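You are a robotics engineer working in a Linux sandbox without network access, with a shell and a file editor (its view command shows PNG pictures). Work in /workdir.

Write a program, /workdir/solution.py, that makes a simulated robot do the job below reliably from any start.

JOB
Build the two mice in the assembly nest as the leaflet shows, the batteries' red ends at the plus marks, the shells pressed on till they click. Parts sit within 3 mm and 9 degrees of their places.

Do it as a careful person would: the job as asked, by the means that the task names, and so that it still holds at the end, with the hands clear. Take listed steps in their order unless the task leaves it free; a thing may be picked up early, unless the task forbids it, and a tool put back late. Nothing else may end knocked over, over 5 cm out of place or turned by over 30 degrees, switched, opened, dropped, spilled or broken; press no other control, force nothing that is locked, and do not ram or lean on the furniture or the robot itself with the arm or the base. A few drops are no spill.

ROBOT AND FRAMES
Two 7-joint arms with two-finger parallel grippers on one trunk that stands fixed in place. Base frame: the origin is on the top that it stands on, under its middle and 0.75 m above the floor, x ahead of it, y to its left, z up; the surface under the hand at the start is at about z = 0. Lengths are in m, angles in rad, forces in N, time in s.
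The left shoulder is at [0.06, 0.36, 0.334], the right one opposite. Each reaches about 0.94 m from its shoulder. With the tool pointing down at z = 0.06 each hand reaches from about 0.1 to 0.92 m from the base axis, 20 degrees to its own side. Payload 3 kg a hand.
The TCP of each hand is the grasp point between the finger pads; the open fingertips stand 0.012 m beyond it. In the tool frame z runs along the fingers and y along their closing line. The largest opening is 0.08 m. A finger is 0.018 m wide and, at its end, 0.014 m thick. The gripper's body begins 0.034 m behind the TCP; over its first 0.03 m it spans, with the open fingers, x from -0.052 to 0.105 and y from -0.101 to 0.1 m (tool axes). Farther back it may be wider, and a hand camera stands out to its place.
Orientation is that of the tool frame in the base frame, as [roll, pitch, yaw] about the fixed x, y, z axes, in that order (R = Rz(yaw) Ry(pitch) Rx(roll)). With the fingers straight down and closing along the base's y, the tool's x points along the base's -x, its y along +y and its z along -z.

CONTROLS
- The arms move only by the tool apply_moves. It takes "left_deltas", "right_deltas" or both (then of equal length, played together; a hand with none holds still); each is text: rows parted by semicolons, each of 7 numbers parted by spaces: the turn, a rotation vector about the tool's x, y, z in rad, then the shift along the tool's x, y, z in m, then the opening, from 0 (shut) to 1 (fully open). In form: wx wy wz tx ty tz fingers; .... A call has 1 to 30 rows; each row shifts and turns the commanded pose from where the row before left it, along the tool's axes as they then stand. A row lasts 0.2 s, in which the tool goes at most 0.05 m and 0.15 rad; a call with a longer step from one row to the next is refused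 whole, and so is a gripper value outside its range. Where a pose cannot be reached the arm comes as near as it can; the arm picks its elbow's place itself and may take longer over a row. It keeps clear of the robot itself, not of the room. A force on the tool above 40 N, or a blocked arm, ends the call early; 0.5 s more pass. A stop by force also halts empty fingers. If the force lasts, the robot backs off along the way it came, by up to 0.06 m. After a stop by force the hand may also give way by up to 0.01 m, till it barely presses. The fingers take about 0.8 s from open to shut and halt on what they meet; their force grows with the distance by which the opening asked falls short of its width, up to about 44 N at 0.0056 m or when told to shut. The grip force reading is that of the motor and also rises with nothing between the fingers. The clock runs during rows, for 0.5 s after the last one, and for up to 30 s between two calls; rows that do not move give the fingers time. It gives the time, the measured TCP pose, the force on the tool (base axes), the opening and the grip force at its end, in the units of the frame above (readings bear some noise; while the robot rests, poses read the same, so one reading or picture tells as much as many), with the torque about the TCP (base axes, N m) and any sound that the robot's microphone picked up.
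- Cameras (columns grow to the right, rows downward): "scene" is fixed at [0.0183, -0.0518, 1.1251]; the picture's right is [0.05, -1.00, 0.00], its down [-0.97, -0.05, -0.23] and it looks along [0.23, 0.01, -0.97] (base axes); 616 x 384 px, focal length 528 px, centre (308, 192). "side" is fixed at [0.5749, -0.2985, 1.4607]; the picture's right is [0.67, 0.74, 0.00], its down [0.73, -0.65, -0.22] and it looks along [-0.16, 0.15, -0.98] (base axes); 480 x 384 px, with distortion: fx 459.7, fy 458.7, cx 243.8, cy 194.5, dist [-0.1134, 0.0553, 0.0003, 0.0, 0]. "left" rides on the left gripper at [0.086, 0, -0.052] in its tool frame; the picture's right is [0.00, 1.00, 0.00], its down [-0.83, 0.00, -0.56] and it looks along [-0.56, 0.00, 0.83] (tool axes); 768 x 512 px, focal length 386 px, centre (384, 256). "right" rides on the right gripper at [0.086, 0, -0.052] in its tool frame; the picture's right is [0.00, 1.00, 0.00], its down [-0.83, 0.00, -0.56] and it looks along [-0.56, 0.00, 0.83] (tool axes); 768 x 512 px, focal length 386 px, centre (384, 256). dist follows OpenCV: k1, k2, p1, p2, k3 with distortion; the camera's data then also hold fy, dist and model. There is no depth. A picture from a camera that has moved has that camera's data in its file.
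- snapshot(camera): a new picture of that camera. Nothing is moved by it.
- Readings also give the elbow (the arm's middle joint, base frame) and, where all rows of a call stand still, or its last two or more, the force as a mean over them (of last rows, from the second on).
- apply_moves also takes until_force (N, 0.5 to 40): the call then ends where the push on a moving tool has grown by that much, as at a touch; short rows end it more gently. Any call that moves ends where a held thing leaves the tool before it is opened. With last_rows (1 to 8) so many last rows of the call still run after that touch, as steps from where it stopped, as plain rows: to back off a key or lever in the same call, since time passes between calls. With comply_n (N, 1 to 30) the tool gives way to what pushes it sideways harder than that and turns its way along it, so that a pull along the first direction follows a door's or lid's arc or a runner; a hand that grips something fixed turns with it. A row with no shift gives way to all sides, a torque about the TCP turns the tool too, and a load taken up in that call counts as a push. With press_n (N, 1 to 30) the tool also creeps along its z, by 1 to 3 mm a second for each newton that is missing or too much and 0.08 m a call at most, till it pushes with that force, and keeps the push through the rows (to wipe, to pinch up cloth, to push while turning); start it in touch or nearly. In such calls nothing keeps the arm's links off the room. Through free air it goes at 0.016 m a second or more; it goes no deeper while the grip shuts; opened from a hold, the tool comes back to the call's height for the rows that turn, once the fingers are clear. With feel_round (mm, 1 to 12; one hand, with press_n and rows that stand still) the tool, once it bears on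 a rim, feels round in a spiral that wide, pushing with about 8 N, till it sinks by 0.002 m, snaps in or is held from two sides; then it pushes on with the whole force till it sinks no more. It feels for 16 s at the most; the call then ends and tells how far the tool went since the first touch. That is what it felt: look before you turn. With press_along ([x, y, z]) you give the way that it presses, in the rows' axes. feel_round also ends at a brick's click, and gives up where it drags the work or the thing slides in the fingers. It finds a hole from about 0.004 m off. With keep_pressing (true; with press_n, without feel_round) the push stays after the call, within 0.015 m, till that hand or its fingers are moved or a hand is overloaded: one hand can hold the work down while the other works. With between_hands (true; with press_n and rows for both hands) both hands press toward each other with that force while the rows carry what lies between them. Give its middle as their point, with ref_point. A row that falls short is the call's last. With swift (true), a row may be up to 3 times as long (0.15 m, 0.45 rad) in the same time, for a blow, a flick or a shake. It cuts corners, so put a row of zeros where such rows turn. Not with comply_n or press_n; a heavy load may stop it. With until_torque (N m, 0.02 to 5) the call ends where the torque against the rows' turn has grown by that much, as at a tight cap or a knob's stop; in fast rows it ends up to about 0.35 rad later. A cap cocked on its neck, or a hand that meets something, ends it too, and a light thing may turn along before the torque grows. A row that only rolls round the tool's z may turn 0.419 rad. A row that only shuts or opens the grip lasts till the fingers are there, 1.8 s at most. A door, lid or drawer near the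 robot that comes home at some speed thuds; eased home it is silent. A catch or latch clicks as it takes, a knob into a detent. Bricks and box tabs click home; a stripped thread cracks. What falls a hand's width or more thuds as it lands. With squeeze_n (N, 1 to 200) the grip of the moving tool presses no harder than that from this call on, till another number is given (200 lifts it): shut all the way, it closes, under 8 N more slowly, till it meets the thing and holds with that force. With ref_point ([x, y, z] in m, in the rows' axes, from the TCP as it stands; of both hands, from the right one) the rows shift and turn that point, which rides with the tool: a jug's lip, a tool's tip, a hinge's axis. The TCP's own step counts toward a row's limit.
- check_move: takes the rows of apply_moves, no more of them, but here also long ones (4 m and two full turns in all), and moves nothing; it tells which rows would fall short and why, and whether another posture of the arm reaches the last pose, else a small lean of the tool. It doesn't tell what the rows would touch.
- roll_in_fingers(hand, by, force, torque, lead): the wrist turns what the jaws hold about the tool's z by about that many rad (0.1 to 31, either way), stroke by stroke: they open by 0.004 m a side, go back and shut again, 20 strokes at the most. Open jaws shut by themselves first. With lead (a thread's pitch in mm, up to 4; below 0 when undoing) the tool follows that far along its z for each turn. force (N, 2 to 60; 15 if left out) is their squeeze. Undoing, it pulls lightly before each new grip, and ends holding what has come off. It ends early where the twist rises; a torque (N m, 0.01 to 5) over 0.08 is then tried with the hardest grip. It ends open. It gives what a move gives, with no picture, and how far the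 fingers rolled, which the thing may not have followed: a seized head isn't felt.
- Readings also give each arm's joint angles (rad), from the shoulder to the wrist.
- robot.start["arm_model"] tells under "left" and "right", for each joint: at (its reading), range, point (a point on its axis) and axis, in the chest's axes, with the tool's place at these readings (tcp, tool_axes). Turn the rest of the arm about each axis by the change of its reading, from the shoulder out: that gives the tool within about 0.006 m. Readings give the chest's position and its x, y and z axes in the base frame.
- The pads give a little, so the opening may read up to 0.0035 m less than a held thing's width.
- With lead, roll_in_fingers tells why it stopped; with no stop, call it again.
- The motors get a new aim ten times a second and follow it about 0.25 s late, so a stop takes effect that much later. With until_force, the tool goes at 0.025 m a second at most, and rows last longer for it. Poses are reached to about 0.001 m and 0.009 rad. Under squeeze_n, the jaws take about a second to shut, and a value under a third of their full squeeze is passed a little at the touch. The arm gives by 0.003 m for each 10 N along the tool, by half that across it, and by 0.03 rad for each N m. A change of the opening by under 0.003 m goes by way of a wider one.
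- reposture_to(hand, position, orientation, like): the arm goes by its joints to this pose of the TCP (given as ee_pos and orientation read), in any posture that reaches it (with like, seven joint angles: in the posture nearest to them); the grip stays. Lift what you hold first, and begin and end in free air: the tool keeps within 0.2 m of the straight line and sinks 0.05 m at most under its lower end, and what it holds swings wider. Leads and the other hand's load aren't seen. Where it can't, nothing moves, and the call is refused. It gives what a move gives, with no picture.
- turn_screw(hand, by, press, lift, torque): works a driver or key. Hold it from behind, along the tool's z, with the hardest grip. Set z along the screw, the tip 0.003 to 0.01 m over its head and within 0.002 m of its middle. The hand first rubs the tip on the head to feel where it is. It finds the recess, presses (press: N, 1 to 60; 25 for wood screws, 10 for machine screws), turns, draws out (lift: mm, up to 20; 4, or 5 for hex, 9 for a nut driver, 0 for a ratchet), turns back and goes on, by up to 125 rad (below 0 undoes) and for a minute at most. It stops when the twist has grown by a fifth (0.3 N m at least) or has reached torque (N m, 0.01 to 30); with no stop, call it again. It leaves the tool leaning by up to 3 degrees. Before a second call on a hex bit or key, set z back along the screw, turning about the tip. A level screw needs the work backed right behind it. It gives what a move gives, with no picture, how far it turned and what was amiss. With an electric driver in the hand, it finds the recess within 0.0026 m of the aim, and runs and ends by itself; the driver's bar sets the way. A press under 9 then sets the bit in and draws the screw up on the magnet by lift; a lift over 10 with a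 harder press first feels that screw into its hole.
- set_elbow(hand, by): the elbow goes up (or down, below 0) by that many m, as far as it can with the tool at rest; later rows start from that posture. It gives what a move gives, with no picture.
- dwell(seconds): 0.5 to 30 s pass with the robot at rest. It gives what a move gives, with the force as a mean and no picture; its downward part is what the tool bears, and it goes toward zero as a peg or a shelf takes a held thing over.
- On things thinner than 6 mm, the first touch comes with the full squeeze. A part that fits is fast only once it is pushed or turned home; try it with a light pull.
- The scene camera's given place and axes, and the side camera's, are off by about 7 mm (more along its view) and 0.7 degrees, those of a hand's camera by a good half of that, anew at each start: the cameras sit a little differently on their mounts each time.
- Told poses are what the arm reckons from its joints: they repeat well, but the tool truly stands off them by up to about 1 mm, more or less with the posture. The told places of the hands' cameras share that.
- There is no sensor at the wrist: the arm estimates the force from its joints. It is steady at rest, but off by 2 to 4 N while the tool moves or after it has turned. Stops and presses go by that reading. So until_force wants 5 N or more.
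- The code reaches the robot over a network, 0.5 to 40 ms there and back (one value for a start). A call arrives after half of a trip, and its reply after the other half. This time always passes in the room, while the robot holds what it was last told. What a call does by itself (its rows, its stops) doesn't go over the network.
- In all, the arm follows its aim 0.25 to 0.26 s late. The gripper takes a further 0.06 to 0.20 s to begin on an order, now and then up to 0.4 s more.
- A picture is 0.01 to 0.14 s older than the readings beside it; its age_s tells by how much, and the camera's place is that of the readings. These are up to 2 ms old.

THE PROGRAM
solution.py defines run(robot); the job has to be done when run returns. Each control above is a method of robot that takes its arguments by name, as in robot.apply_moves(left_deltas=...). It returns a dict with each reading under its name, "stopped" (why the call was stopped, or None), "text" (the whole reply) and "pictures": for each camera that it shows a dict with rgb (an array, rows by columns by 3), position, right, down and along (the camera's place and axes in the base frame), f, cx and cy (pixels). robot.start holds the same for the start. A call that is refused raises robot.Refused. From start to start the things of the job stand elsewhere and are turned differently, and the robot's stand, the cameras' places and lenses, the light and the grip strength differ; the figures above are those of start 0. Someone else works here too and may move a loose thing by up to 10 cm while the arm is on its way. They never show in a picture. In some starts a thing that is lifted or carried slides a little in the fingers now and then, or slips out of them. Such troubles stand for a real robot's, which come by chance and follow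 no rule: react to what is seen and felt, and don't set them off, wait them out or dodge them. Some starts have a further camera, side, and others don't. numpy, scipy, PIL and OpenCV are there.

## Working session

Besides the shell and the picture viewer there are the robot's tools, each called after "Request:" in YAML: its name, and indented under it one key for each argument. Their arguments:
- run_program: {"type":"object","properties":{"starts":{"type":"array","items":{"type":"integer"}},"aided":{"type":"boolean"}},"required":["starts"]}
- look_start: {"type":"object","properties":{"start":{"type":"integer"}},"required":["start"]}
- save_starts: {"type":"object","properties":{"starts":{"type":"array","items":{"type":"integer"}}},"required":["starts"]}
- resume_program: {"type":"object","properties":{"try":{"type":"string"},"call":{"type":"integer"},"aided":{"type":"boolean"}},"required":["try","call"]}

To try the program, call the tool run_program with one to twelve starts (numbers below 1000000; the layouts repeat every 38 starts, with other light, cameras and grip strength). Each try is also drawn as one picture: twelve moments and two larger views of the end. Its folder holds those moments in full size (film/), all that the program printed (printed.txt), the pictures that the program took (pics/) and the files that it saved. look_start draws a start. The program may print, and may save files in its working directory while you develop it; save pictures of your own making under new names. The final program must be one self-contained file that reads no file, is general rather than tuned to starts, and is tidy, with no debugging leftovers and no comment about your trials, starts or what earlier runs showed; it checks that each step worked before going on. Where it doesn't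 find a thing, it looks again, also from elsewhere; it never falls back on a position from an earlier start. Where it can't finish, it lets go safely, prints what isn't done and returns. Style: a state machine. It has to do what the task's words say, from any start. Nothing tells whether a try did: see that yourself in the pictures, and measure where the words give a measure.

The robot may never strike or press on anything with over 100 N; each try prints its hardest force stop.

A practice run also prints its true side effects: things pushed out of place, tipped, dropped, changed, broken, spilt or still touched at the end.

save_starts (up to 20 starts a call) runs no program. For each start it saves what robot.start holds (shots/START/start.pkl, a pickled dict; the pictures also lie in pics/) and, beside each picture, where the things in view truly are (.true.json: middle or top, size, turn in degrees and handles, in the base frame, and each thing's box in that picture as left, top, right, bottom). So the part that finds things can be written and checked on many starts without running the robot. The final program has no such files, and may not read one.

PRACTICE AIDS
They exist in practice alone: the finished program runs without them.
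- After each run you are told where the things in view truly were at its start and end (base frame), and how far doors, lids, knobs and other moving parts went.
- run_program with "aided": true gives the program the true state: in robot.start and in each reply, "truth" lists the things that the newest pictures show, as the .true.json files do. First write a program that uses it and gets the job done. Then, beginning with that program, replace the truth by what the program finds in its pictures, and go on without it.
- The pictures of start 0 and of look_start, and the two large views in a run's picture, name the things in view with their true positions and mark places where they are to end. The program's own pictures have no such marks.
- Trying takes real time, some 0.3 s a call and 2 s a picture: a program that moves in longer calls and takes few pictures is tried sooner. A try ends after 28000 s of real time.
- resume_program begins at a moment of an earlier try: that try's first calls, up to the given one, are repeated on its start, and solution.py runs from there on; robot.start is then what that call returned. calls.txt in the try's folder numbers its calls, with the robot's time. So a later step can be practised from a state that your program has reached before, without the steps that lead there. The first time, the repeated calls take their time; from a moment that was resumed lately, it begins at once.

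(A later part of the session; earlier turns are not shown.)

```bash
cd /workdir/dev; cat src/g_* src/h_*
```

```text
# ---------------------------------------------------------------- kinds of things, their grips and their seats

SURE = 0.1      # grips that cost less are the ones to seat a part from, or to turn it upright


@dataclass(eq=False)
class Grip:
    tool: np.ndarray        # the tool's pose in the part's frame
    skew: np.ndarray        # the part of that by which the pads stand askew; the shutting fingers may turn it away
    width: float            # the part's width between the pads, square and askew
    span: float
    cost: float             # 0 for the surest grip

    @property
    def held(self):
        """The part's pose in the tool's frame, once it lies square between the pads."""
        return self.skew @ inverse(self.tool)


def both_ways(*angles):
    return (0, *(side * angle for angle in angles for side in (-1, 1)))


def pinch(x, tips, width, cost=0.0, y=0.0, yaw=0.0, length=17, tilts=(0,), twists=(0,), rolls=(0,)):
    """Grips from above on a piece of this width and length at (x, y), with the fingers' lowest point at the height tips (mm).

    The hand stands either way round; it is tilted about its closing line, twisted about the vertical and rolled sideways.
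    """
    grips = []
    for way, tilt, twist, roll in itertools.product((0, 180), tilts, twists, rolls):
        square = turn("z", yaw) @ turn("y", tilt) @ turn("z", way) @ DOWN
        if square[2, 0] < -0.7:     # the camera would hang lower than the fingers
            continue
        edge = apply(square, np.c_[PAD_EDGE[:, 0], np.zeros(len(PAD_EDGE)), PAD_EDGE[:, 1]])
        spot = np.average(edge, axis=0, weights=np.exp(-edge[:, 2] / 3))
        lift = tips - edge[:, 2].min() + (width / 2 + 12) * np.sin(abs(roll) * DEG)
        square = shift(*np.array([x - spot[0], y - spot[1], lift]) * MM) @ square
        tool = about(np.array([x, y, tips + 3]) * MM, turn("z", yaw + twist) @ turn("x", roll) @ turn("z", -yaw)) @ square
        span = (width + length * np.sin(abs(twist) * DEG)) / np.cos(twist * DEG) + 6 * np.sin(abs(roll) * DEG)
        extra = 0.3 * bool(tilt) + abs(tilt) / 40 + bool(twist) + abs(twist) / 20 + abs(roll) / 8
        grips.append(Grip(tool, inverse(square) @ tool, width * MM, span * MM, cost + extra))
    return grips


def turned_grips(grips, motion, cost=0.0):
    return [replace(grip, tool=motion @ grip.tool, cost=grip.cost + cost) for grip in grips]


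def righting(grips):
    """These grips, marked as the ones to choose for a part that must be turned upright."""
    return [replace(grip, cost=SURE / 2) for grip in grips]


TILTS = both_ways(14, 24, 32, 42, 50)


def base_grips():
    grips = pinch(-5, 1.2, 57.4, tilts=TILTS) + pinch(8, 1.2, 57.1, 0.4) + pinch(-18, 1.2, 57.5, 0.6, tilts=TILTS)
    return grips + pinch(-35, 9.5, 18.4, 2, tilts=TILTS) + pinch(-35, 9.5, 10.9, 2, yaw=90, tilts=TILTS)


def board_grips():
    grips = pinch(7.95, 9.8, 14.6, length=10, tilts=both_ways(12, 25, 38), twists=both_ways(20))
    grips += pinch(7.95, 7.8, 14.6, rolls=(-13, 13), tilts=both_ways(20))
    grips += pinch(-12, 1.9, 9.9, 2.5, length=10.8, tilts=TILTS)
    return grips + pinch(7.95, 5.5, 10, 1, yaw=90) + pinch(7.95, 9.8, 10, 1.2, yaw=90, length=14.6, tilts=TILTS, twists=both_ways(20))


def wheel_grips():
    grips = pinch(0, 3.6, 6.8)
    for (tilt, tips), side in itertools.product(((15, 4.9), (30, 5.7), (45, 5.9)), (-1, 1)):
        grips += turned_grips(pinch(0, tips, 6.8), turn("y", side * tilt), tilt / 40)
    for tilt in (-70, -55, -35, 35, 55, 70):
        grips += turned_grips(pinch(0, -3, 21.4, yaw=90), turn("x", tilt), 2)
    return grips


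def battery_grips():
    grips = pinch(0, -2.2, 10, yaw=90) + pinch(0, -3.4, 10, 0.2, yaw=90, tilts=TILTS, twists=both_ways(20, 40))
    grips += pinch(0, -3.4, 43.7, 1.5, length=4, tilts=TILTS) + pinch(0, -0.8, 43.7, 1.8, length=4, tilts=TILTS)
    for side in (-1, 1):
        leaning = side * np.array([33, 51])
        grips += pinch(side * 6, -3.6, 43.7, 2.5, length=4, tilts=leaning, twists=both_ways(15))
        grips += pinch(0, -3.4, 10, 1.5, y=side * 12, yaw=90, tilts=TILTS, twists=both_ways(25, 40))
        grips += pinch(0, -3.6, 10, 2, y=side * 17, yaw=90, tilts=leaning, twists=both_ways(10, 20))
        grips += pinch(0, -3.6, 10, 2.5, y=side * 20, yaw=90, tilts=leaning)
    return grips


def receiver_grips():
    grips = pinch(0, 9.5, 15.6, length=7.5, tilts=TILTS, twists=both_ways(20))
    grips += pinch(0, 11, 7.5, 0.8, yaw=90, length=15.6, tilts=TILTS, twists=both_ways(25))
    over = about(14.8 * MM * UP, turn("y", 180))
    for width, yaw in ((15.6, 0), (7.5, 90)):
        grips += turned_grips(pinch(0, 12.4, width, yaw=yaw, tilts=both_ways(20)), over, 1)
    grips += righting(turned_grips(pinch(0, 12.4, 15.6, tilts=(-40, -30, 30, 40)), over))
    for side, (axis, width, yaw) in itertools.product((-90, 90), (("y", 15.6, 0), ("x", 7.5, 90))):
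        lying = about(14.8 * MM * UP, turn(axis, side))
        grips += turned_grips(pinch(0, 12, width, yaw=yaw, tilts=both_ways(25)), lying, 1)
        raising = turned_grips(pinch(0, 12, width, yaw=yaw, tilts=(-50, -46, 46, 50)), shift(z=3.5 * MM) @ lying)
        grips += righting(grip for grip in raising if lean(grip.tool) > 90 * DEG)
    return grips


def shell_grips(end, near):
    grips = pinch(end * near, 1.5, 57.3, tilts=TILTS, rolls=both_ways(7)) + pinch(end * 19, 1.5, 56.6, 1, tilts=TILTS)
    grips += pinch(end * near, 9.2, 57.3, 1.2, tilts=TILTS) + pinch(end * 13, 1.5, 57.3, 1, tilts=TILTS, twists=(-15, 15), length=8)
    over = about(np.array([end * 8.5, 0, 3.5]) * MM, turn("y", -end * 164))
    grips += turned_grips(pinch(end * 8.5, -2, 57.3, tilts=both_ways(20, 36)), over, 1)
    raising = turned_grips(pinch(end * 8.5, -2, 57.3, tilts=(-43, -41, 41, 43)), over)
    return grips + righting(grip for grip in raising if (turn("y", end * 54) @ grip.tool)[2, 0] > 0.8 and lean(grip.tool) < 90 * DEG)


@functools.cache
def fingertip_poses():
    """The tool in all its slants, with its shut fingertips just above the origin."""
    slants = np.array([grip.tool for grip in pinch(0, 2, 0, tilts=both_ways(12, 20, 25, 29, 33, 42, 50), rolls=both_ways(8, 16, 24))])
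    slants = slants[clearance(apply(slants, HAND_BALLS[:, :3]), HAND_BALLS[:, 3], [TABLE]) > 3 * MM]
    return np.concatenate([turn("z", yaw) @ slants for yaw in range(0, 180, 10)])


FLAT = ("y", 0)
TOPPLES = tuple(((axis, side * angle), FLAT) for axis, angle in (("x", 12), ("y", 25), ("y", 54)) for side in (-1, 1))
EITHER_WAY = (shift(), turn("z", 180))


@dataclass(eq=False)
class Kind:
    name: str
    mesh: Mesh
    count: int = 1
    yaws: range = range(0, 360, 15)         # the headings to try when looking for it
    seeds: int = 4                          # how many likely places to try
    least: float = 0.6                      # the least score at which it is worth a closer look
    plain: float = 1.0                      # the score that it should reach from close by
    rests: tuple = (FLAT,)                  # the turns that give its ways of lying
    falls: tuple = ()                       # further ways of lying after a fall
    topples: tuple = TOPPLES                # slants at which it may be let go, each with the way that it then lies
    perches: bool = False                   # it may well lie aslant on other things
    round: bool = False                     # a turn about its y makes no difference
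    grips: tuple = ()
    seat: np.ndarray = None                 # its place in the mouse (a base's: in its half of the nest)
    twins: tuple = (shift(),)               # turns that make no difference there
    hover: float = 0.015                    # how far above its seat it is lined up
    drop: float = 0.0                       # how far above its seat the fingers must stop
    squeeze: float = 200
    clicks: bool = False
    wary: float = 0.25                      # how much better it must fit after a slide in the fingers for that to be believed

    def rest_at(self, pose):
        """The way of lying that is nearest to a pose."""
        return max(self.rests + self.falls, key=lambda rest: max(turn(*rest)[2, :3] @ (pose @ twin)[2, :3] for twin in self.twins))


NEST = Kind("nest", nest_mesh(), yaws=range(-20, 21, 5), seeds=2)
LEAFLET = Kind("leaflet", leaflet_mesh())
HOLDER = Kind("holder", holder_mesh(), 2, range(-90, 90, 8))
CRADLE = shift(z=0.0258)    # a wheel's place in a holder

BOARD = Kind("circuit board", board_mesh(), 2, plain=0.9, perches=True, grips=board_grips(), seat=shift(0.0192, 0, 0.0105), squeeze=25)
WHEEL = Kind("wheel", wheel_mesh(), 2, seeds=10, least=0.68, plain=0.8, falls=(("x", 55),), round=True, grips=wheel_grips(),
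             seat=shift(0.02715, 0, 0.0251), twins=EITHER_WAY, squeeze=25, wary=4)
BATTERY = Kind("battery", battery_mesh(), 2, plain=1.15, perches=True, round=True, grips=battery_grips(),
               seat=shift(-0.016, 0, 0.0132), hover=0.02, drop=0.0053, squeeze=25, wary=1)
RECEIVER = Kind("receiver", receiver_mesh(), 2, range(0, 360, 20), 7, 0.9, 1.1, (FLAT, ("y", 90)), (("x", 90), ("y", 180)),
                ((("x", 12), FLAT), (("y", 120), ("y", 90)), (("x", 115), ("x", 90))),
                grips=receiver_grips(), seat=shift(-0.035, 0, 0.008), twins=EITHER_WAY, hover=0.013, wary=4)

COLOURS = {"white": 0.055, "blue": -0.055}      # each mouse's half of the nest
BASES = {colour: Kind(f"{colour} base", base_mesh(colour), grips=base_grips(), seat=shift(y=y, z=0.0198), hover=0.022)
         for colour, y in COLOURS.items()}
SHELLS, COVERS = ({colour: Kind(f"{colour} {name}", shell_mesh(colour, end), plain=1.05, falls=(("y", end * 164),),
                                grips=shell_grips(end, near), seat=shift(z=0.0068), hover=0.035, clicks=True) for colour in COLOURS}
                  for name, end, near in (("button shell", 1, 11.5), ("battery cover", -1, 9.5)))

# The leaflet's steps, each with the kind of part for either mouse.
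STEPS = [BASES, *(dict.fromkeys(COLOURS, kind) for kind in (BOARD, WHEEL, BATTERY, RECEIVER)), SHELLS, COVERS]

# Things are looked for in this order, so that the plainer ones are blanked out for the rest.
SEARCH_ORDER = [[NEST], [LEAFLET], [HOLDER], [BOARD], [*BASES.values(), *SHELLS.values(), *COVERS.values()],
                [WHEEL], [BATTERY], [RECEIVER]]


def upright(kind, pose, up):
    """A pose with a round part turned about its axle so that its z points as far up as it can."""
    return pose @ turn("y", np.arctan2(pose[:3, 0] @ up, pose[:3, 2] @ up) / DEG) if kind.round else pose
# ---------------------------------------------------------------- finding things

@functools.cache
def pattern(mesh, rest):
    """Spots that a mesh shows from above, as (paint, weight, spots): the most telling paint first, a ring round it last."""
    lying = resting(mesh, rest)
    points = apply(lying, mesh.points)
    low, high = points.min(0), points.max(0)
    step = np.sqrt(np.prod((high - low)[:2])) / 30
    rim = min(2 * MM + 0.25 * high[2], 0.015)
    grid = np.stack(np.meshgrid(*(np.arange(a - rim - 3 * step, b + rim + 3 * step, step) for a, b in zip(low, high[:2]))), -1)
    above = View(None, (1e4, 0.5, 0.5), shift(z=10) @ turn("x", 180), [])
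    pixels = above.project(level(grid.reshape(-1, 2), 0))
    depth, _, paint, owner = above.cast(pixels, [(mesh, lying)])
    inside = (owner == 0) & (paint > 0)
    away = ndimage.distance_transform_edt(~inside.reshape(grid.shape[:2])).ravel() * step
    spots = apply(above.pose, above.rays(pixels) * np.where(inside, depth, 10 - min(high[2] / 2, 0.01))[:, None])
    paints, counts = np.unique(paint[inside], return_counts=True)
    shares = np.sqrt(counts) / np.sqrt(counts).sum()
    telling = counts * np.linalg.norm(tone(PAINT_COLOURS[paints]) - tone(PAINT_COLOURS[0]), axis=1) ** 2
    groups = [(paints[k], shares[k], inside & (paint == paints[k])) for k in np.argsort(-telling)]
    groups.append((groups[0][0], -0.6, (away > rim) & (away < rim + 2 * step)))
    random = np.random.default_rng(0)
    return [(paint, weight, apply(inverse(lying), random.permutation(spots[chosen])[:int(50 * abs(weight)) + 2]))
            for paint, weight, chosen in groups]


def resting(mesh, rest):
    """The pose of a mesh that is turned over by rest and lies on the level z = 0, its middle over the origin."""
    turned = turn(*rest) @ shift(*-mesh.centre)
    return shift(z=-apply(turned, mesh.points)[:, 2].min()) @ turned


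def likeness(view, mesh, pose, rest=FLAT):
    """How well the colours in a view fit a mesh at a pose."""
    means = [sample(view.evidence(paint), view.project(apply(pose, spots))).mean() for paint, _, spots in pattern(mesh, rest)]
    return weigh(means, mesh, rest)


def weigh(means, mesh, rest):
    """One score from the evidence for each part of a pattern; without its most telling paint it is nothing."""
    return np.minimum(2 * means[0], 1) * sum(mean * np.float32(weight) for mean, (_, weight, _) in zip(means, pattern(mesh, rest)))


class Search:
    """A search for things in a few views, in which some known things are blanked out."""

    def __init__(self, views, blanked, supports):
        self.views = [(view, view.covered(view.fingers + scene_of(blanked))) for view in views]
        self.others, self.supports = blanked + supports, supports

    def _plan(self, paint, origin, cell, shape):
        """The evidence for a paint on a level grid; near views count most."""
        total, weight = np.full(shape, 1e-7, np.float32), np.full(shape, 1e-6, np.float32)
        x, y = (origin[k] + cell * np.arange(shape[k], dtype=np.float32) for k in (0, 1))
        for view, covered in self.views:
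            local = inverse(view.pose)[:3] @ np.array([(0, cell, 0, 0), (cell, 0, 0, 0), (*origin, 1)]).T
            lens = np.array([(view.focal, 0, view.middle[0]), (0, view.focal, view.middle[1]), (0, 0, 1)])
            free, evidence = (cv2.warpPerspective(image, lens @ local, shape[::-1], flags=cv2.INTER_LINEAR | cv2.WARP_INVERSE_MAP)
                              for image in ((~covered).astype(np.float32), view.evidence(paint)))
            ahead = local[2, 0] * np.arange(shape[1]) + local[2, 1] * np.arange(shape[0])[:, None] + local[2, 2] > 0
            place = view.pose[:3, 3].tolist()
            worth = (free > 0.99) * ahead * (0.1 / ((x[:, None] - place[0]) ** 2 + (y - place[1]) ** 2 + place[2] ** 2)) ** 5
            total, weight = total + worth * evidence, weight + worth
        return (total / weight).astype(np.float32)

    def _seeds(self, kind, rest, area, count):
        """Poses within an area (two corners) at which the colours suggest a kind of thing, best first."""
        mesh, lying = kind.mesh, resting(kind.mesh, rest)
        size = np.ptp(apply(lying, mesh.points), axis=0)[:2].min()
        cell = np.clip(size / 14, 2 * MM, 6 * MM)
        low, border = np.array(area[0]), int((mesh.radius + 0.03) / cell)
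        rows, columns = ((area[1] - low) / cell).astype(int) + 1
        shape = rows + 2 * border, columns + 2 * border
        plan = functools.cache(lambda paint, z: self._plan(paint, (*(low - border * cell), z * 2 * cell), cell, shape))

        def mean(paint, spots):
            cells = (spots / (cell, cell, 2 * cell)).round().astype(int) + (border, border, 0)
            return sum(plan(paint, z)[i:i + rows, j:j + columns] for i, j, z in cells) / len(cells)

        turned = [turn("z", yaw) @ lying for yaw in kind.yaws]
        scores = np.array([weigh([mean(paint, apply(pose, spots)) for paint, _, spots in pattern(mesh, rest)], mesh, rest)
                           for pose in turned])
        seeds, reach, least = [], int(0.7 * size / cell) + 1, max(0.12, 0.45 * scores.max())
        for _ in range(count):
            _, i, j = np.unravel_index(scores.argmax(), scores.shape)
            if scores[:, i, j].max() < least:
                break
            window = scores[:, max(i - reach, 0):i + reach + 1, max(j - reach, 0):j + reach + 1]
            enough = 0.75 * window.max()
            while window.max() > enough:
                which, k, m = np.unravel_index(window.argmax(), window.shape)
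                seeds.append(shift(*(low + cell * np.array([max(i - reach, 0) + k, max(j - reach, 0) + m]))) @ turned[which])
                window[np.cos((np.array(kind.yaws) - kind.yaws[which]) * DEG) > 0.6] = 0
            window[:] = 0
        return seeds

    def _traces(self, kind, rest, area, count, tile=48, border=96):
        """Poses within an area at which the edges in the first view suggest a kind of thing, best first."""
        (view, covered), mesh, lying = self.views[0], kind.mesh, resting(kind.mesh, rest)
        grain = np.pad(view.grain * ~covered, ((0, 0), (border, border), (border, border)))
        height, peaks = apply(lying, mesh.centre)[2], []
        for middle in np.mgrid[tile:covered.shape[1]:2 * tile, tile:covered.shape[0]:2 * tile].reshape(2, -1).T:
            spot = view.on_level(middle[None], height)[0]
            if np.abs(np.clip(spot[:2], *area) - spot[:2]).max() > 0.04 or np.linalg.norm(spot - view.pose[:3, 3]) > 0.4:
                continue
            for turned in (turn("z", yaw) @ lying for yaw in range(0, 180 if rest is FLAT else 360, 20)):
                edges = Edges(view, mesh, shift(*spot[:2]) @ turned, [], 1)
                marks = np.c_[np.abs(edges.across @ BEARINGS.T).argmax(1), edges.pixels.round() + border - tile].astype(int)[::2]
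                if len(marks) > 10:
                    match = np.average([grain[k, j:j + 2 * tile:2, i:i + 2 * tile:2] for k, i, j in marks], 0, edges.worth[::2])
                    peaks.append((match.max(), middle - tile + 2 * np.array(np.unravel_index(match.argmax(), match.shape))[::-1], turned))
        seeds = []
        for _, pixel, turned in sorted(peaks, key=lambda peak: -peak[0])[:20 * count]:
            ground = height_of(self.supports, view.on_level(pixel[None], height + 0.005)[0])
            spot = view.on_level(pixel[None], height + ground)[0, :2]
            if (np.clip(spot, *area) == spot).all() and sum(np.linalg.norm(spot - seed[:2, 3]) < mesh.radius for seed in seeds) < 2:
                seeds.append(shift(*spot) @ turned)
        return seeds[:count]

    def _clearest(self, mesh, rest, pose):
        """The close views that show all of a thing, or else the nearest that does, or else those that show most of it."""
        spots = apply(pose, np.vstack([spots for _, weight, spots in pattern(mesh, rest) if weight > 0]))
        shares, distances = {}, {view: np.linalg.norm(view.pose[:3, 3] - spots.mean(0)) for view, _ in self.views}
        for view, covered in self.views:
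            pixels = view.project(spots)
            column, row = pixels[view.inside(pixels)].astype(int).T
            shares[view] = (~covered[row, column]).sum() / len(spots)
        whole = sorted((view for view in shares if shares[view] > 0.9), key=distances.get)
        most = [view for view in sorted(shares, key=shares.get, reverse=True)[:2] if shares[view] > 0.15]
        return [view for view in whole if distances[view] < 0.25] or whole[:1] or most

    def settle(self, kind, pose):
        """The thing that the views show at about this pose."""
        mesh, centre = kind.mesh, apply(pose, kind.mesh.centre)
        rest = kind.rest_at(pose)
        others, views = nearby(self.others, centre, mesh.radius), self._clearest(mesh, rest, pose)
        if not views:
            return Thing(mesh, pose, kind)
        toward = views[0].pose[:3, 3] - centre
        reach = int(np.clip((0.003 + mesh.radius / 8) * views[0].focal / np.linalg.norm(toward), 5, 18))

        def attempt(seed, rise, tilt):
            found, score = fit(mesh, seed, views, scene_of(others), (8, 8, rise, tilt, tilt, 10), (reach, 4, 2))
            return Thing(mesh, upright(kind, found, UP), kind, score + max(likeness(view, mesh, found, rest) for view in views))

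        best = attempt(pose, 0.35, 0.4) if rest is FLAT else attempt(pose, 1, 5)
        if self.supports and not (kind is WHEEL and rest is FLAT) and clearance(centre[None], mesh.radius, others) < 0:
            ways = range(0, 360, 60) if 0.3 < best.score < 1.25 else ()
            for seed in [best.pose] + [about(centre, turn("z", way) @ turn("y", 18) @ turn("z", -way)) @ pose for way in ways]:
                leaning = attempt(shift(*toward * 0.005 / toward[2]) @ seed, 6, 8)
                best = leaning if leaning.score > best.score + 0.03 else best
        return best

    def candidates(self, kind, rests, area):
        """Things of a kind that may lie in an area, each with its score."""
        for rest in rests:
            for pose in (self._traces if kind is WHEEL else self._seeds)(kind, rest, area, kind.seeds):
                yield self.settle(kind, shift(z=height_of(self.supports, apply(pose, kind.mesh.centre))) @ pose)


def overlap(a, b):
    """Whether the middle of either thing lies over the other."""
    def over(one, other):
        spot = apply(inverse(other.pose), np.r_[one.centre[:2], other.centre[2]])
        return (np.abs(spot - other.mesh.centre) < (other.mesh.high - other.mesh.low) / 2 + 2 * MM).all()
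    return over(a, b) or over(b, a)


def coincides(thing, others):
    return any(np.linalg.norm(thing.centre - other.centre) < thing.mesh.radius / 2 for other in others)


def lies_over(upper, lower):
    outlines = [cv2.convexHull((thing.points[:, :2] / MM).astype(np.float32)) for thing in (upper, lower)]
    return cv2.intersectConvexConvex(*outlines)[0] > 3


def scene_of(things):
    return [(thing.mesh, thing.pose) for thing in things]


def nearby(things, point, distance):
    return [thing for thing in things if np.linalg.norm(thing.centre - point) < thing.mesh.radius + distance + 0.03]


def height_of(things, point):
    """How high the things reach at a point."""
    above = View(None, (1e4, 0.5, 0.5), shift(*point[:2], 1) @ turn("x", 180), [])
    depth = above.cast(np.array([(0.0, 0.0), (40, 40), (-40, -40)]), scene_of(things))[0]
    return max(1 - np.median(depth), 0)


class Bench:
    """What is known to lie on the bench."""

    def __init__(self, space):
        self.space = space
        self.things = []
        self.mice = {}              # by colour: the base in the nest, with all that is built on it
        self.built = []             # the parts that are in the mice
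        self.ghosts = []            # things that a closer look didn't bear out
        self.upset = set()          # kinds that have fallen or been moved, and may lie anyhow

    def of(self, *kinds):
        return [thing for thing in self.things if thing.kind in kinds]

    @property
    def nest(self):
        return self.of(NEST)[0]

    @property
    def parts(self):
        return [thing for thing in self.things if thing.kind.grips]

    def around(self, point, distance, without=None):
        return [thing for thing in nearby(self.things + list(self.mice.values()), point, distance) if thing is not without]

    def missing(self):
        wanted = Counter({kind: kind.count for tier in SEARCH_ORDER for kind in tier})
        return wanted - Counter(thing.kind for thing in self.things + self.built)

    def area(self, kind):
        """The corners of the area where a kind of thing may lie."""
        if kind is NEST:
            return np.array([(0.05, -0.6), (0.5, 0.5)])
        x, y = self.nest.pose[:2, 3]
        if kind is LEAFLET:
            return np.array([(x + 0.19, y - 0.1), (x + 0.3, y + 0.11)])
        return np.array([(-0.06, y - 0.62), (0.71, y + 0.6)] if kind in self.upset else [(-0.02, y - 0.54), (0.68, y + 0.495)])

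    def scan(self, views, stale=(), window=(-np.inf, np.inf)):
        """Look within a window (two corners) for all that is missing, and afresh for the stale things; gives what was found."""
        self.things = [thing for thing in self.things if thing not in stale]
        known = len(self.things)
        for tier in SEARCH_ORDER:
            wanted, found = self.missing(), []
            for kind in tier:
                if wanted[kind] and (kind is NEST or self.of(NEST)):
                    hints = [thing.pose for thing in stale if thing.kind is kind]
                    found += self._candidates(kind, views, np.clip(self.area(kind), *window), hints)
            taken = [thing for thing in self.built if thing.kind in tier]
            for thing in sorted((thing for thing in found if not coincides(thing, taken)), key=lambda thing: -thing.score):
                if thing.score > thing.kind.least and wanted[thing.kind] > 0 and not any(overlap(thing, other) for other in self.of(*tier)):
                    self.things.append(thing)
                    wanted[thing.kind] -= 1
        return self.things[known:]

    def _candidates(self, kind, views, area, hints):
        mice = list(self.mice.values())
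        supports = self.of(NEST, HOLDER) + mice if kind.perches or kind is WHEEL or kind in self.upset else []
        if kind not in self.upset:
            supports = [thing for thing in supports if thing not in mice]
        search = Search(views, [thing for thing in self.space.stands + self.things + mice if thing not in supports], supports)
        guesses = [holder.pose @ CRADLE for holder in self.of(HOLDER)] if kind is WHEEL else []
        rests = () if kind in (WHEEL, LEAFLET) else kind.rests
        if kind is LEAFLET:     # its print hides its colour, so its whole area is tried
            guesses = [shift(*spot) for spot in itertools.product(*map(np.arange, *area, (0.025, 0.025)))]
        if kind in self.upset:
            guesses += [mouse.pose @ kind.seat for mouse in mice if kind not in BASES.values()]
            rests = kind.rests + kind.falls
        found = [search.settle(kind, pose) for pose in guesses] + list(search.candidates(kind, rests, area))
        ghosts = [ghost for ghost in self.ghosts if ghost.kind is kind]
        found = [search.settle(kind, pose) for pose in hints] + [thing for thing in found if not coincides(thing, ghosts)]
        if kind is RECEIVER:    # the cap of a lying one looks like a standing one, and its plug much like the table
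            lying = [thing for thing in found if kind.rest_at(thing.pose) is not FLAT and thing.score > kind.least]
            return [thing for thing in found
                    if thing in lying or not any(overlap(thing, other) and other.score > thing.score - 0.38 for other in lying)]
        return found
```

```bash
cd /workdir/dev; cat src/i_*
```

```text
# ---------------------------------------------------------------- choosing arms, grips and places

CARRY = HEADROOM + 0.012    # the height at which a load's lowest point travels
DETOUR = 6                  # the cost of setting a part down and gripping it anew
FUSSY = 8                   # how much more a grip's cost counts when the part is to be seated from it
LEVEL = 100 * DEG           # the fingers always point further down than this
WRITHING = np.array([0.1, 0.1, 0.5, 0.1, 1, 0.3, 0.05])     # the cost of turning each joint by 1 rad with a load
SHOVE = 0.065               # how far a part is pushed out of a tight place


@dataclass(eq=False)
class Reach:
    """How an arm brings its tool down to a pose, to pick a part up, put it down, press it or push it."""
    arm: Arm
    pose: np.ndarray
    rise: float                 # how far above the pose the arm arrives and leaves
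    cost: float
    gap: float                  # how much wider than what they hold the fingers open
    joints: np.ndarray = None   # the posture up there
    grip: Grip = None
    host: Thing = None          # what the part is put on, if not on the bench
    place: np.ndarray = None    # the part's pose on the host, or on the bench
    colour: str = None          # the mouse that it is seated in
    drop: float = 0.0           # how far above that place the fingers must let go
    push: np.ndarray = None     # the motion that follows, if the part is pushed
    later: float = 0.0          # the cost of the further detours that the part will need from that place

    @property
    def raised(self):
        return shift(z=self.rise) @ self.pose

    @property
    def stations(self):
        return [self.raised, self.pose] + ([] if self.push is None else [self.push @ self.pose])

    @property
    def target(self):
        return self.host.pose @ self.place if self.host else self.place


@functools.cache
def finger_points(opening):
    mesh = fingers_mesh(opening)
    points = np.vstack([np.linspace(a, b, int(np.linalg.norm(b - a) / 0.003) + 2) for a, b in mesh.points[mesh.edges]])
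    return np.unique(points[points[:, 2] > -0.036].round(4), axis=0)


def fingers_at(pose, opening):
    return apply(pose, finger_points(round(opening / MM)))


def gripping(part, grip):
    """The tool's pose for a grip on a part, raised a little if the fingertips would touch the bench."""
    pose = part.pose @ grip.tool
    return shift(z=np.clip(0.8 * MM - fingers_at(pose, grip.span)[:, 2].min(), 0, 2 * MM)) @ pose


def finger_cost(pose, width, gap, things):
    """How tight it is for the fingers at a pose, shut on a part and opened by a gap; infinite if they touch something."""
    points = np.vstack([fingers_at(pose, width), fingers_at(pose, width + gap)])
    room, side_room = clearance(np.stack([points, points + 3 * MM * UP]), 0, things + [TABLE], 4 * MM)
    return 2 - side_room / (2 * MM) if room > 0.3 * MM else np.inf


def rise_for(tool, part):
    return max(CARRY - min(part.points[:, 2].min(), tool[2, 3] - TIP), 0.035)


class Planner:
    def __init__(self, space, bench):
        self.space, self.bench = space, bench
        self.spoilt = Counter()     # what has gone wrong with this step so far, as extra cost
        self.missed = []            # the reaches of this step that an arm didn't get to

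    def _posed(self, reaches, things, start=None):
        """Those reaches that an arm can make, each with its best posture, cheapest first; a load is brought from the posture start."""
        found = []
        for arm in self.space.arms:
            own = [reach for reach in reaches if reach.arm is arm]
            if not own:
                continue
            joints, strain = arm.postures(np.array([reach.stations for reach in own]))
            smooth = np.abs(np.diff(joints, axis=1)).max((1, 3)) < 0.6
            writhing = 0 if start is None else np.abs(joints[:, 0] - start) @ WRITHING
            missed = sum(np.abs(joints[:, 0] - reach.joints).max(-1) < 0.4 for reach in self.missed if reach.arm is arm)
            cost = np.where(smooth, strain.max(1) + writhing + 2 * missed, np.inf)
            which, kind = np.nonzero(np.isfinite(cost))
            room = self.space.body_room(arm, joints[which, :, kind], things + [TABLE], self.space.other(arm).rest).min(-1)
            cost[which, kind] += np.where(room > 0.003, 40 * (MARGIN - room) + 500 * np.maximum(0.0055 - room, 0), np.inf)
            found += [replace(reach, joints=joints[k, 0, cost[k].argmin()], cost=reach.cost + cost[k].min())
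                      for k, reach in enumerate(own) if np.isfinite(cost[k].min())]
        return sorted(found, key=lambda reach: reach.cost)

    def _in_the_way(self, things, point):
        return nearby(things + self.space.stands + self.space.berths + self.space.tall, point, 0.06)

    # ------------------------------------------------------------ picking up

    def picks(self, part, others, costs):
        """Ways to pick a part up, by its grips with a cost between two bounds."""
        reaches, close = [], self._in_the_way(others, part.centre)
        for grip in part.kind.grips:
            if costs[0] <= grip.cost < costs[1] and lean(part.pose @ grip.tool) > LEVEL:
                pose = gripping(part, grip)
                cost, gap = min((finger_cost(pose, grip.span, gap, close) + extra, gap) for gap, extra in ((0.012, 0), (0.006, 0.6)))
                reaches += [Reach(arm, pose, rise_for(pose, part), cost + grip.cost + self.spoilt[arm, grip], gap, grip=grip)
                            for arm in self.space.arms if np.isfinite(cost)]
        return self._posed(reaches, others + [part])

    def fetch(self, part, colours, without=None):
        """The best way to pick a part up for seating in one of these mice, or for setting it aside; or None."""
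        others = [thing for thing in self.bench.around(part.centre, 0.3, part) if thing is not without]
        options = []
        for costs in itertools.pairwise((0, 0.5, 1.5, 2.5, np.inf)):
            for pick in self.picks(part, others, costs)[:12]:
                if not options or pick.cost + FUSSY * pick.grip.cost < min(total for total, _, _ in options):
                    seating = self.seating(pick, part, pick.grip.held, colours)
                    options += [(pick.cost + seating.cost + FUSSY * pick.grip.cost, pick, seating)] if seating else []
                options.append((pick.cost + self.detour(part), pick, None))
            options.sort(key=lambda option: option[0])
            while options and options[0][0] < costs[1] + self.detour(part) + 1:
                total, pick, put = options.pop(0)
                put = put or self.standing(pick, part, pick.grip.held)
                if put and put.later:
                    bisect.insort(options, (total + put.later, pick, replace(put, later=0)), key=lambda option: option[0])
                elif put and self._passable(pick, part, put):
                    return replace(pick, cost=total)
        return None

    def _passable(self, pick, part, put):
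        """Whether there are ways for the arm to get to a part and to carry it on."""
        arm, beside = copy.copy(pick.arm), self.space.other(pick.arm).rest
        arm.joints, arm.load, arm.grip, arm.width = pick.joints, part, pick.grip.held, pick.grip.width
        if self.space.route(arm, put.joints, beside) is None:
            return False
        arm.load = None
        return self.space.route(arm, arm.rest, beside) is not None

    def detour(self, part):
        return DETOUR * (3 if part.kind is WHEEL else 1) + self.spoilt[part.kind]

    # ------------------------------------------------------------ putting down

    def _placings(self, pick, part, held, goals):
        """Ways to put down a part that is held at this pose in the fingers; each goal is a host, a pose on it and a mouse's colour."""
        arm, width, kind, reaches = pick.arm, pick.grip.width, part.kind, []
        held = upright(kind, held, -UP)
        for host, place, colour in goals:
            goal = replace(part, pose=place if host is None else host.pose @ place)
            pose = goal.pose @ inverse(held)
            if lean(pose) < LEVEL:
                continue
            fall = 0 if host else max(MM - fingers_at(pose, width)[:, 2].min(), 0)
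            drop, gap = (kind.drop, 0.004) if colour and kind.drop else (fall, 0.008)
            pose = shift(z=drop) @ pose
            cost = finger_cost(pose, width, gap, self.bench.around(goal.centre, 0.06, part))
            if np.isfinite(cost) and fall < 0.008:
                reaches.append(Reach(arm, pose, rise_for(pose, goal), cost, gap, host=host, place=place, colour=colour, drop=drop))
        return self._posed(reaches, self.bench.around(self.bench.nest.centre, 1, part), pick.joints)

    def seating(self, pick, part, held, colours):
        """The best way to seat a held part in one of these mice, or None."""
        goals = [(self.bench.mice.get(colour, self.bench.nest), part.kind.seat @ twin, colour)
                 for colour in colours for twin in part.kind.twins]
        return next(iter(self._placings(pick, part, held, goals)), None)

    def _free_spots(self, arm, part):
        """Spots on the bench with room for a part, within easy reach of this arm and of one that reaches the nest."""
        nest = self.bench.nest.centre
        spots = np.array([(x, nest[1] + y, 0.004) for x in np.arange(0.14, 0.6, 0.02) for y in np.arange(-0.48, 0.49, 0.02)])
        things = self.bench.around(nest, 1, part) + self.space.stands + self.space.berths + self.space.tall
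        room = clearance(spots[:, None], part.mesh.radius, things, 0.05)

        def stretch(arm, points):
            return np.maximum(np.abs(np.linalg.norm((points - arm.shoulder)[..., :2], axis=-1) - 0.51) - 0.17, 0)

        cost = 60 * (0.05 - room) + np.linalg.norm(spots - nest, axis=1) + 20 * stretch(arm, spots)
        cost += 20 * np.min([stretch(other, spots) + stretch(other, nest) for other in self.space.arms], axis=0)
        cost[room < 0.005] = np.inf
        for _ in range(6):
            best = spots[cost.argmin()]
            if np.isfinite(cost.min()):
                yield best[:2]
            cost[np.linalg.norm(spots - best, axis=1) < 0.07] = np.inf

    def standing(self, pick, part, held):
        """The best way to set a held part down where it can be picked up well, or None."""
        kind, fallback = part.kind, None
        if kind is WHEEL:
            wheels = [wheel for wheel in self.bench.of(WHEEL) if wheel is not part]
            goals = [(holder, CRADLE @ twin, None) for holder in self.bench.of(HOLDER) for twin in EITHER_WAY
                     if not any(overlap(holder, wheel) for wheel in wheels)]
            for reach in self._placings(pick, part, held, goals):
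                return reach
        spots = list(self._free_spots(pick.arm, part))
        for slant, rest in (*zip(kind.rests, kind.rests), *kind.topples, *zip(kind.falls, kind.falls)):
            lying, later = resting(part.mesh, slant), DETOUR * (2 + kind.falls.index(rest) if rest in kind.falls else 0)
            for spot in spots:
                goals = [(None, shift(*spot) @ turn("z", yaw) @ lying @ twin, None)
                         for yaw in range(0, 360, 45) for twin in kind.twins[:1 if slant is FLAT else 2]]
                for reach in self._placings(pick, part, held, goals)[:3]:
                    after = replace(part, pose=reach.place @ inverse(lying) @ resting(part.mesh, rest))
                    anew = self.picks(after, self.bench.around(after.centre, 0.2, part), (0, SURE))
                    if any(self._serves_nest(other.arm) for other in anew):
                        return replace(reach, later=later)
                    fallback = fallback or replace(reach, later=later + DETOUR)
            if fallback:
                return fallback
        return None

    def _serves_nest(self, arm):
        poses = [self.bench.nest.pose @ shift(x, y, 0.04) @ DOWN for x in (-0.035, 0.027) for y in COLOURS.values()]
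        return np.isfinite(arm.postures(np.array(poses))[1].min(1)).all()

    def destination(self, pick, colours):
        """Where the part goes next that was picked up in this way."""
        part, held = pick.arm.load, pick.arm.grip
        seating = self.seating(pick, part, held, colours)
        if seating and seating.cost + FUSSY * pick.grip.cost < self.detour(part):
            return seating
        return self.standing(pick, part, held) or seating

    def pressing(self, shell, colour):
        """The best way to set two fingertips on the dome of a shell that lies on its seat, or None."""
        mouse, x = self.bench.mice[colour], 0.022 * np.sign(shell.mesh.centre[0])
        poses = [mouse.pose @ shell.kind.seat @ shift(x, 0, shell.mesh.high[2] + TIP) @ twin @ DOWN for twin in EITHER_WAY]
        reaches = [Reach(arm, pose, rise_for(pose, shell), 0, 0.012, host=mouse, place=shell.kind.seat, colour=colour)
                   for arm in self.space.arms for pose in poses]
        return next(iter(self._posed(reaches, self.bench.around(shell.centre, 1))), None)

    # ------------------------------------------------------------ parts that can't be gripped as they lie

    def burden(self, part):
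        """A part that lies on this one, or None."""
        return next((other for other in self.bench.parts if other.kind is not WHEEL and other.centre[2] > part.centre[2] + MM
                     and other.mesh.radius < part.mesh.radius and lies_over(other, part)), None)

    def neighbours(self, part):
        """The parts round this one that could be moved away, nearest first."""
        others = [other for other in nearby(self.bench.parts, part.centre, 0.1) if other is not part and other.kind is not WHEEL]
        return [other for other in sorted(others, key=lambda other: np.linalg.norm(other.centre - part.centre)) if self.fetch(other, ())]

    def _pushes(self, part, others, angle):
        """Ways to push a part toward a heading with the sides of the fingertips, best of all spread apart behind its middle."""
        frame = shift(*part.centre[:2], max(part.points[:, 2].min(), 0)) @ turn("z", angle)
        outline, way = apply(inverse(frame), part.points), frame[:3, 0]
        close, breadth, push = self._in_the_way(others, part.centre), np.ptp(outline[:, 1]), shift(*way * SHOVE)
        poses = np.concatenate([shift(outline[:, 0].min() - 0.012, side * breadth) @ fingertip_poses() for side in both_ways(0.2, 0.36)])
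        spread = (np.abs(poses[:, 1, 1]) > 0.9) & (np.abs(poses[:, 2, 1]) < 0.1) & (np.abs(poses[:, 1, 3]) < 0.1 * breadth)
        costs = 1 - spread + 4 * np.abs(poses[:, 1, 3]) / breadth + (1 + poses[:, 2, 2])
        poses = frame @ poses
        balls, room = apply(poses, HAND_BALLS[:, :3]), np.full(len(poses), 0.01)
        for share, thing in itertools.product((0, 1, 0.5), close + self.space.fixed):
            free = room > 0
            room[free] = np.minimum(room[free], clearance(balls[free] + share * push[:3, 3], HAND_BALLS[:, 3], [thing], 0.01))
        steps, reaches = np.arange(0.03, -0.04, -0.002)[:, None, None] * way, []
        for k in sorted(np.flatnonzero(room > 0), key=lambda k: costs[k] - 400 * room[k])[:60]:
            gap = 0.45 * breadth * spread[k]
            points = fingers_at(poses[k], gap)[::3]
            touching = clearance(np.vstack([points, points + 0.006 * UP]) + steps, 0, [part], 0.004) < 0.002
            pose = shift(*steps[min(np.flatnonzero(touching).max(initial=0) + 1, len(steps) - 1), 0]) @ poses[k]
            cost = max(finger_cost(shift(*way * SHOVE * share) @ pose, gap, 0, close) for share in (0, 0.33, 0.67, 1))
            if np.isfinite(cost) and clearance(apply(pose, HAND_BALLS[:, :3]), HAND_BALLS[:, 3], [part]) > 0.008:
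                reaches += [Reach(arm, pose, rise_for(pose, part), cost + costs[k] + self.spoilt[arm, angle], gap, push=push)
                            for arm in self.space.arms]
        return self._posed(reaches, others)

    def shove(self, part, colours):
        """The best way to push a part out of a tight place, and whether it should then be fit to grip."""
        others = self.bench.around(part.centre, 0.3, part)
        walls, points = self.space.fixed + self.space.tall, part.points + 2 * MM * UP
        start = clearance(points, 0, others + walls, 0.003)
        headings = []
        for angle in range(0, 360, 20):
            way = turn("z", angle)[:3, 0] * SHOVE
            if clearance(points + np.array([0.33, 0.67, 1.2])[:, None, None] * way, 0, others + walls).min() >= start:
                headings.append((clearance((part.centre + way)[None], 0, walls + self.space.berths, 0.2)
                                 + clearance((part.centre + way)[None], 0, others, 0.06), angle))
        fallback = None
        for _, angle in sorted(headings, reverse=True):
            for reach in self._pushes(part, others, angle)[:1]:
                if self.fetch(replace(part, pose=reach.push @ part.pose), colours, part):
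                    return reach, True
                fallback = fallback or reach
        return fallback, False

    def remedy(self, part, colours):
        """For a part that can't be gripped: a neighbour to set aside, a way to push it, or None."""
        others = self.neighbours(part)
        for other in others:
            if self.fetch(part, colours, other):
                return other
        shove, promising = self.shove(part, colours)
        return shove if promising or not others else others[0]
```

```bash
cd /workdir/dev; cat src/j_* | head -250
```

```text
# ---------------------------------------------------------------- the job

SURVEY_VIEWS = {"left": ((0.36, 0.55, 0), (0.38, 0.3, 0), (0.33, 0.08, 0)),     # the camera's x, y and sideways tilt
                "right": ((0.33, -0.13, 0), (0.38, -0.34, 0), (0.38, -0.39, -28))}
NUDGES = np.array([(0, 0, 0), (0, 0, 0), (1.2, 0, 0), (-1.2, 0, 0)]) * MM     # where to aim, try by try, along the tool's axes
SWEEPS = ((0.32, (0.18, 0.47), 4), (0.22, (0.12, 0.3, 0.5), 6))     # searches of the bench: distance, x of the rows, columns
SLIPS = [shift(x * MM, 0, z * MM) @ about(0.6 * TIP * UP, turn("y", swing))     # how a part may have slid between the pads
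         for xs, zs, swings in (((0, -5, 5), (0, 5, 9), (0,)), ((0, -5, 5), (5,), (-12, 12)), ((0,), (7,), (-24, 24)))
         for x, z, swing in itertools.product(xs, zs, swings)]
PATIENCE = 16       # setbacks in a row before giving up


class State(Enum):
    SURVEY = auto()     # find the nest, the leaflet and the parts from high up
    CHOOSE = auto()     # decide which part comes next
    SEARCH = auto()     # look elsewhere for a part that is missing
    EXAMINE = auto()    # look closely at the part and its neighbours
    PLAN = auto()       # choose arm and grip, or something to move out of the way first
    SHOVE = auto()      # push a part out of a tight place
    GRASP = auto()
    INSPECT = auto()    # measure how the part lies in the fingers, and decide where it goes
    ALIGN = auto()      # carry it there and line it up
    LOWER = auto()      # lower it by feel, and press a shell till it clicks
    RELEASE = auto()
    PRESS = auto()      # press on a shell that hasn't clicked yet
    CHECK = auto()      # see that it sits in its place
    RECOVER = auto()    # get clear after a setback
    FINISH = auto()
    DONE = auto()


class Job:
    def __init__(self, robot):
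        self.rig = Rig(robot)
        self.space = self.rig.space
        self.bench = Bench(self.space)
        self.planner = Planner(self.space, self.bench)
        self.steps = [dict(step) for step in STEPS]     # what is still to be built
        self.arm = self.rig.arms[0]                     # the arm at work
        self.part, self.colours = None, []              # the part in hand, and the mice that may take it (none: set it aside)
        self.pick = self.put = None
        self.search_views, self.given_up = [], set()    # where to look for what is missing, and kinds that weren't found
        self.second_views = []                          # a view from the side that didn't agree with the one from above
        self.surveys = self.sweeps = self.setbacks = self.tries = self.presses = 0

    def run(self):
        state = State.SURVEY
        while state is not State.DONE:
            try:
                state = getattr(self, state.name.lower())()
            except (Setback, self.rig.robot.Refused) as trouble:
                print(f"Setback in {state.name}: {trouble}")
                self.setbacks += 1
                state = State.RECOVER if self.setbacks < PATIENCE else State.FINISH

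    # ------------------------------------------------------------ looking round

    def survey(self):
        if self.surveys == 4:
            return State.FINISH
        aside = np.array([(0, 0), (-0.05, 0.06), (0.02, 0.11), (-0.03, 0.03)][self.surveys])
        self.surveys += 1
        for arm in self.rig.arms:
            self.rig.move(arm, shift(z=max(0.38 - arm.pose[2, 3], 0)) @ arm.aim, pace=0.04, rest=0)
            self.rig.jaws(arm, OPEN)
        views = []
        for arm in self.rig.arms:
            for *spot, tilt in SURVEY_VIEWS[arm.name]:
                cameras = [shift(*spot + aside, 0.43) @ turn("x", tilt) @ turn("z", yaw) @ turn("x", 180) for yaw in (0, 180)]
                views.append(self.view_from([arm], cameras, 0, park=bool(views)))
        self.bench.scan(views, list(self.bench.things))
        if not (self.bench.of(NEST) and self.bench.of(LEAFLET)):
            print("The nest or the leaflet isn't found; looking again.")
            return State.SURVEY
        self.space.lay_out(self.bench.nest, *self.bench.of(LEAFLET))
        view = self.look_at(self.bench.nest.centre, 0.24)
        self.refit(self.bench.nest, view, (4, 4, 0.7, 0.2, 0.2, 0.5), (12, 4, 2))
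        self.refresh(view, self.bench.nest.centre, 0.15)
        return State.CHOOSE

    def view_from(self, arms, cameras, costs, park=True):
        """A view from the handiest of these camera poses."""
        ways = [(cost + 0.3 * (arm is not self.arm), joints, pose, arm) for arm in arms
                for cost, joints, pose in self.rig.ways_to(arm, np.array(cameras) @ inverse(arm.mount), costs)[:1]]
        if not ways:
            raise Setback("no arm can look there")
        _, joints, pose, arm = min(ways, key=lambda way: way[0] + self.planner.spoilt[way[3]])
        self.use(arm, park)
        self.planner.spoilt[arm] += 1
        self.rig.swing(arm, joints, pose)
        self.planner.spoilt[arm] -= 1
        return self.rig.look(arm)

    def look_at(self, point, distance):
        options = list(itertools.product((1, 1.25, 1.6), range(0, 360, 30), (0, -17, -34, -46, 17)))
        cameras = [shift(*point[:2]) @ turn("z", yaw) @ turn("x", tilt) @ shift(z=distance * further) @ turn("x", 180)
                   for further, yaw, tilt in options]
        return self.view_from(self.rig.arms, cameras, [4 * (further - 1) + abs(tilt) / 40 for further, _, tilt in options])

    def use(self, arm, park=True):
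        if park:
            self.rig.park(self.space.other(arm))
        self.arm = arm

    def refit(self, thing, view, slack, reaches, also=()):
        others = scene_of(self.bench.around(thing.centre, thing.mesh.radius, thing) + list(also))
        thing.pose, thing.score = fit(thing.mesh, thing.pose, [view], others, slack, reaches)

    def refresh(self, view, point, reach, stale=()):
        """Find afresh the loose things that a view shows round a point, and any that are missing."""
        hidden = view.covered(view.fingers)
        stale = list(stale)
        for thing in self.bench.parts + self.bench.of(HOLDER):
            column, row = np.clip(view.project(thing.points), 0, np.array(hidden.shape[::-1]) - 1).astype(int).T
            if hidden[row, column].mean() < 0.1 and np.linalg.norm(thing.centre - point) < reach:
                stale.append(thing)
        found = self.bench.scan([view] + self.second_views, set(stale), (point[:2] - reach, point[:2] + reach))
        for thing in set(stale):
            if self.bench.missing()[thing.kind] and not any(coincides(thing, [other]) for other in found if other.kind is thing.kind):
                self.miss(thing.kind, thing.centre)
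        return found

    def miss(self, kind, point):
        """Note that a part is gone from where it was, so that the search begins there."""
        self.bench.upset.add(kind)
        self.search_views[:0] = [(point * (1, 1, 0), distance) for distance in (0.2, 0.3)]

    def dismiss(self, part):
        """Forget a part that seems to have been something else."""
        self.bench.things.remove(part)
        self.bench.ghosts.append(part)
        self.miss(part.kind, part.centre)

    def search(self):
        if not self.search_views:
            if self.sweeps == len(SWEEPS):
                self.given_up.update(self.bench.missing())
                return State.CHOOSE
            distance, rows, columns = SWEEPS[self.sweeps]
            points = [np.array([x, self.bench.nest.centre[1] + y, 0]) for x in rows for y in np.linspace(-0.42, 0.42, columns)]
            points.sort(key=lambda point: np.linalg.norm(point - self.arm.pose[:3, 3]))
            self.search_views = [(point, distance) for point in points]
            self.sweeps += 1
            self.bench.upset.update(self.bench.missing())
            self.bench.ghosts.clear()
        point, distance = self.search_views.pop(0)
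        self.refresh(self.look_at(point, distance), point, 0.85 * distance)
        return State.CHOOSE

    # ------------------------------------------------------------ deciding

    def choose(self):
        if not self.steps:
            return State.FINISH
        self.rig.jaws(self.arm, OPEN)
        if set(self.bench.missing()) - self.given_up:
            return State.SEARCH
        step = self.steps[0]
        in_nest = [part for part in self.bench.parts if part.kind not in step.values() and lies_over(part, self.bench.nest)
                   and (part.kind is not WHEEL or WHEEL in self.bench.upset)]
        choices = [(part, []) for part in in_nest] or [(part, [colour for colour in step if step[colour] is part.kind])
                                                       for part in self.bench.of(*step.values())]
        if not choices:
            return State.FINISH
        picks = [self.planner.fetch(*choice) for choice in choices]
        costs = [(pick.cost + 0.5 * (pick.arm is not self.arm) if pick else 100) - 200 * lies_over(part, self.bench.nest)
                 for pick, (part, _) in zip(picks, choices)]
        best = int(np.argmin(costs))
        self.part, self.colours = choices[best]
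        self.arm = picks[best].arm if picks[best] else self.arm
        return State.EXAMINE

    def examine(self):
        expected, point = self.part, self.part.centre
        view = self.look_at(point, 0.19)
        for mouse in nearby(self.bench.mice.values(), point, 0):
            self.refit(mouse, view, (2, 2, 0.7, 0.3, 0.3, 1.5), (8, 4, 2))
        found = [thing for thing in self.refresh(view, point, 0.14, [expected]) if thing.kind is expected.kind]
        self.part = min(found, key=lambda thing: np.linalg.norm(thing.centre - point), default=None)
        if not self.part:
            self.bench.ghosts.append(expected)
            raise Setback(f"the {expected.kind.name} isn't where it was")
        if self.part.score < self.part.kind.plain - 0.06 * self.sweeps:
            self.dismiss(self.part)
            raise Setback(f"what seemed to be a {expected.kind.name} doesn't look like one from close by")
        return self.judge(self.colours) or State.PLAN

    def plan(self):
        obstacle = self.planner.burden(self.part)
        self.pick = None if obstacle else self.planner.fetch(self.part, self.colours)
        if self.pick:
            return State.GRASP
        remedy = obstacle or self.planner.remedy(self.part, self.colours)
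        if not remedy:
            raise Setback(f"there is no way to grip the {self.part.kind.name}")
        self.setbacks += 0.5
        if isinstance(remedy, Reach):
            self.pick = remedy
            return State.SHOVE
        self.part, self.colours = remedy, []
        return State.EXAMINE

    def shove(self):
        reach, arm, rig = self.pick, self.pick.arm, self.rig
        self.planner.spoilt[arm, round(np.arctan2(*reach.push[1::-1, 3]) / DEG) % 360] += 2
        if self.touch_down(reach, 0):
            raise Setback(f"the fingers met something beside the {self.part.kind.name}")
        start = arm.aim
        rig.slide(arm, reach.push @ start, pace=0.004, until_force=10)
        way = (arm.pose - start)[:3, 3] * (1, 1, 0)
        self.part.pose = shift(*0.8 * way) @ self.part.pose
        self.bench.upset.add(self.part.kind)
        rig.slide(arm, shift(*-0.004 * unit(way)) @ arm.aim, pace=0.002, rest=0, until_force=8)
        self.lift()
        rig.jaws(arm, OPEN)
        return State.EXAMINE

    def travel(self, reach):
        self.planner.missed.append(reach)
        self.rig.swing(reach.arm, reach.joints, reach.raised)
        self.planner.missed.pop()

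    def touch_down(self, reach, beyond):
        """Bring the empty fingers down to a pose, or so far beyond it; true if they met something."""
        arm, rig = reach.arm, self.rig
        self.second_views = []
        self.lift()
        self.use(arm)
        rig.jaws(arm, reach.gap)
        self.travel(reach)
        rig.move(arm, shift(z=0.012 if beyond else 0.03) @ reach.pose, until_force=10)
        return not rig.slide(arm, shift(z=-beyond) @ reach.pose, pace=0.001 if beyond else 0.004, until_force=7)

    # ------------------------------------------------------------ picking up

    def grasp(self):
        part, pick, arm, rig = self.part, self.pick, self.pick.arm, self.rig
        self.use(arm)
        self.planner.spoilt[arm, pick.grip] += 2
        self.planner.spoilt[arm] += 0.5
        hover, opening = shift(z=min(0.045, pick.rise)) @ pick.pose, min(pick.grip.span + pick.gap, OPEN)
        cramped = clearance(fingers_at(hover, OPEN), 0, self.space.fixed + self.space.tall + self.space.berths) < 0.012
        rig.jaws(arm, opening if cramped else OPEN)
        self.travel(pick)
        rig.move(arm, hover, until_force=10)
        before, aslant = part.pose, lean(part.pose) > 3 * DEG
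        view = rig.look(arm)
        self.refit(part, view, (2, 2, 1.5, 3, 3, 3) if aslant else (2, 2, 0.35, 0.4, 0.4, 3), (12, 4, 2))
        part.pose = upright(part.kind, part.pose, UP)
        if part.score < (0.3 if part.kind.clicks or self.second_views else 0.5) or gap(before, part.pose)[0] > 0.006:
```

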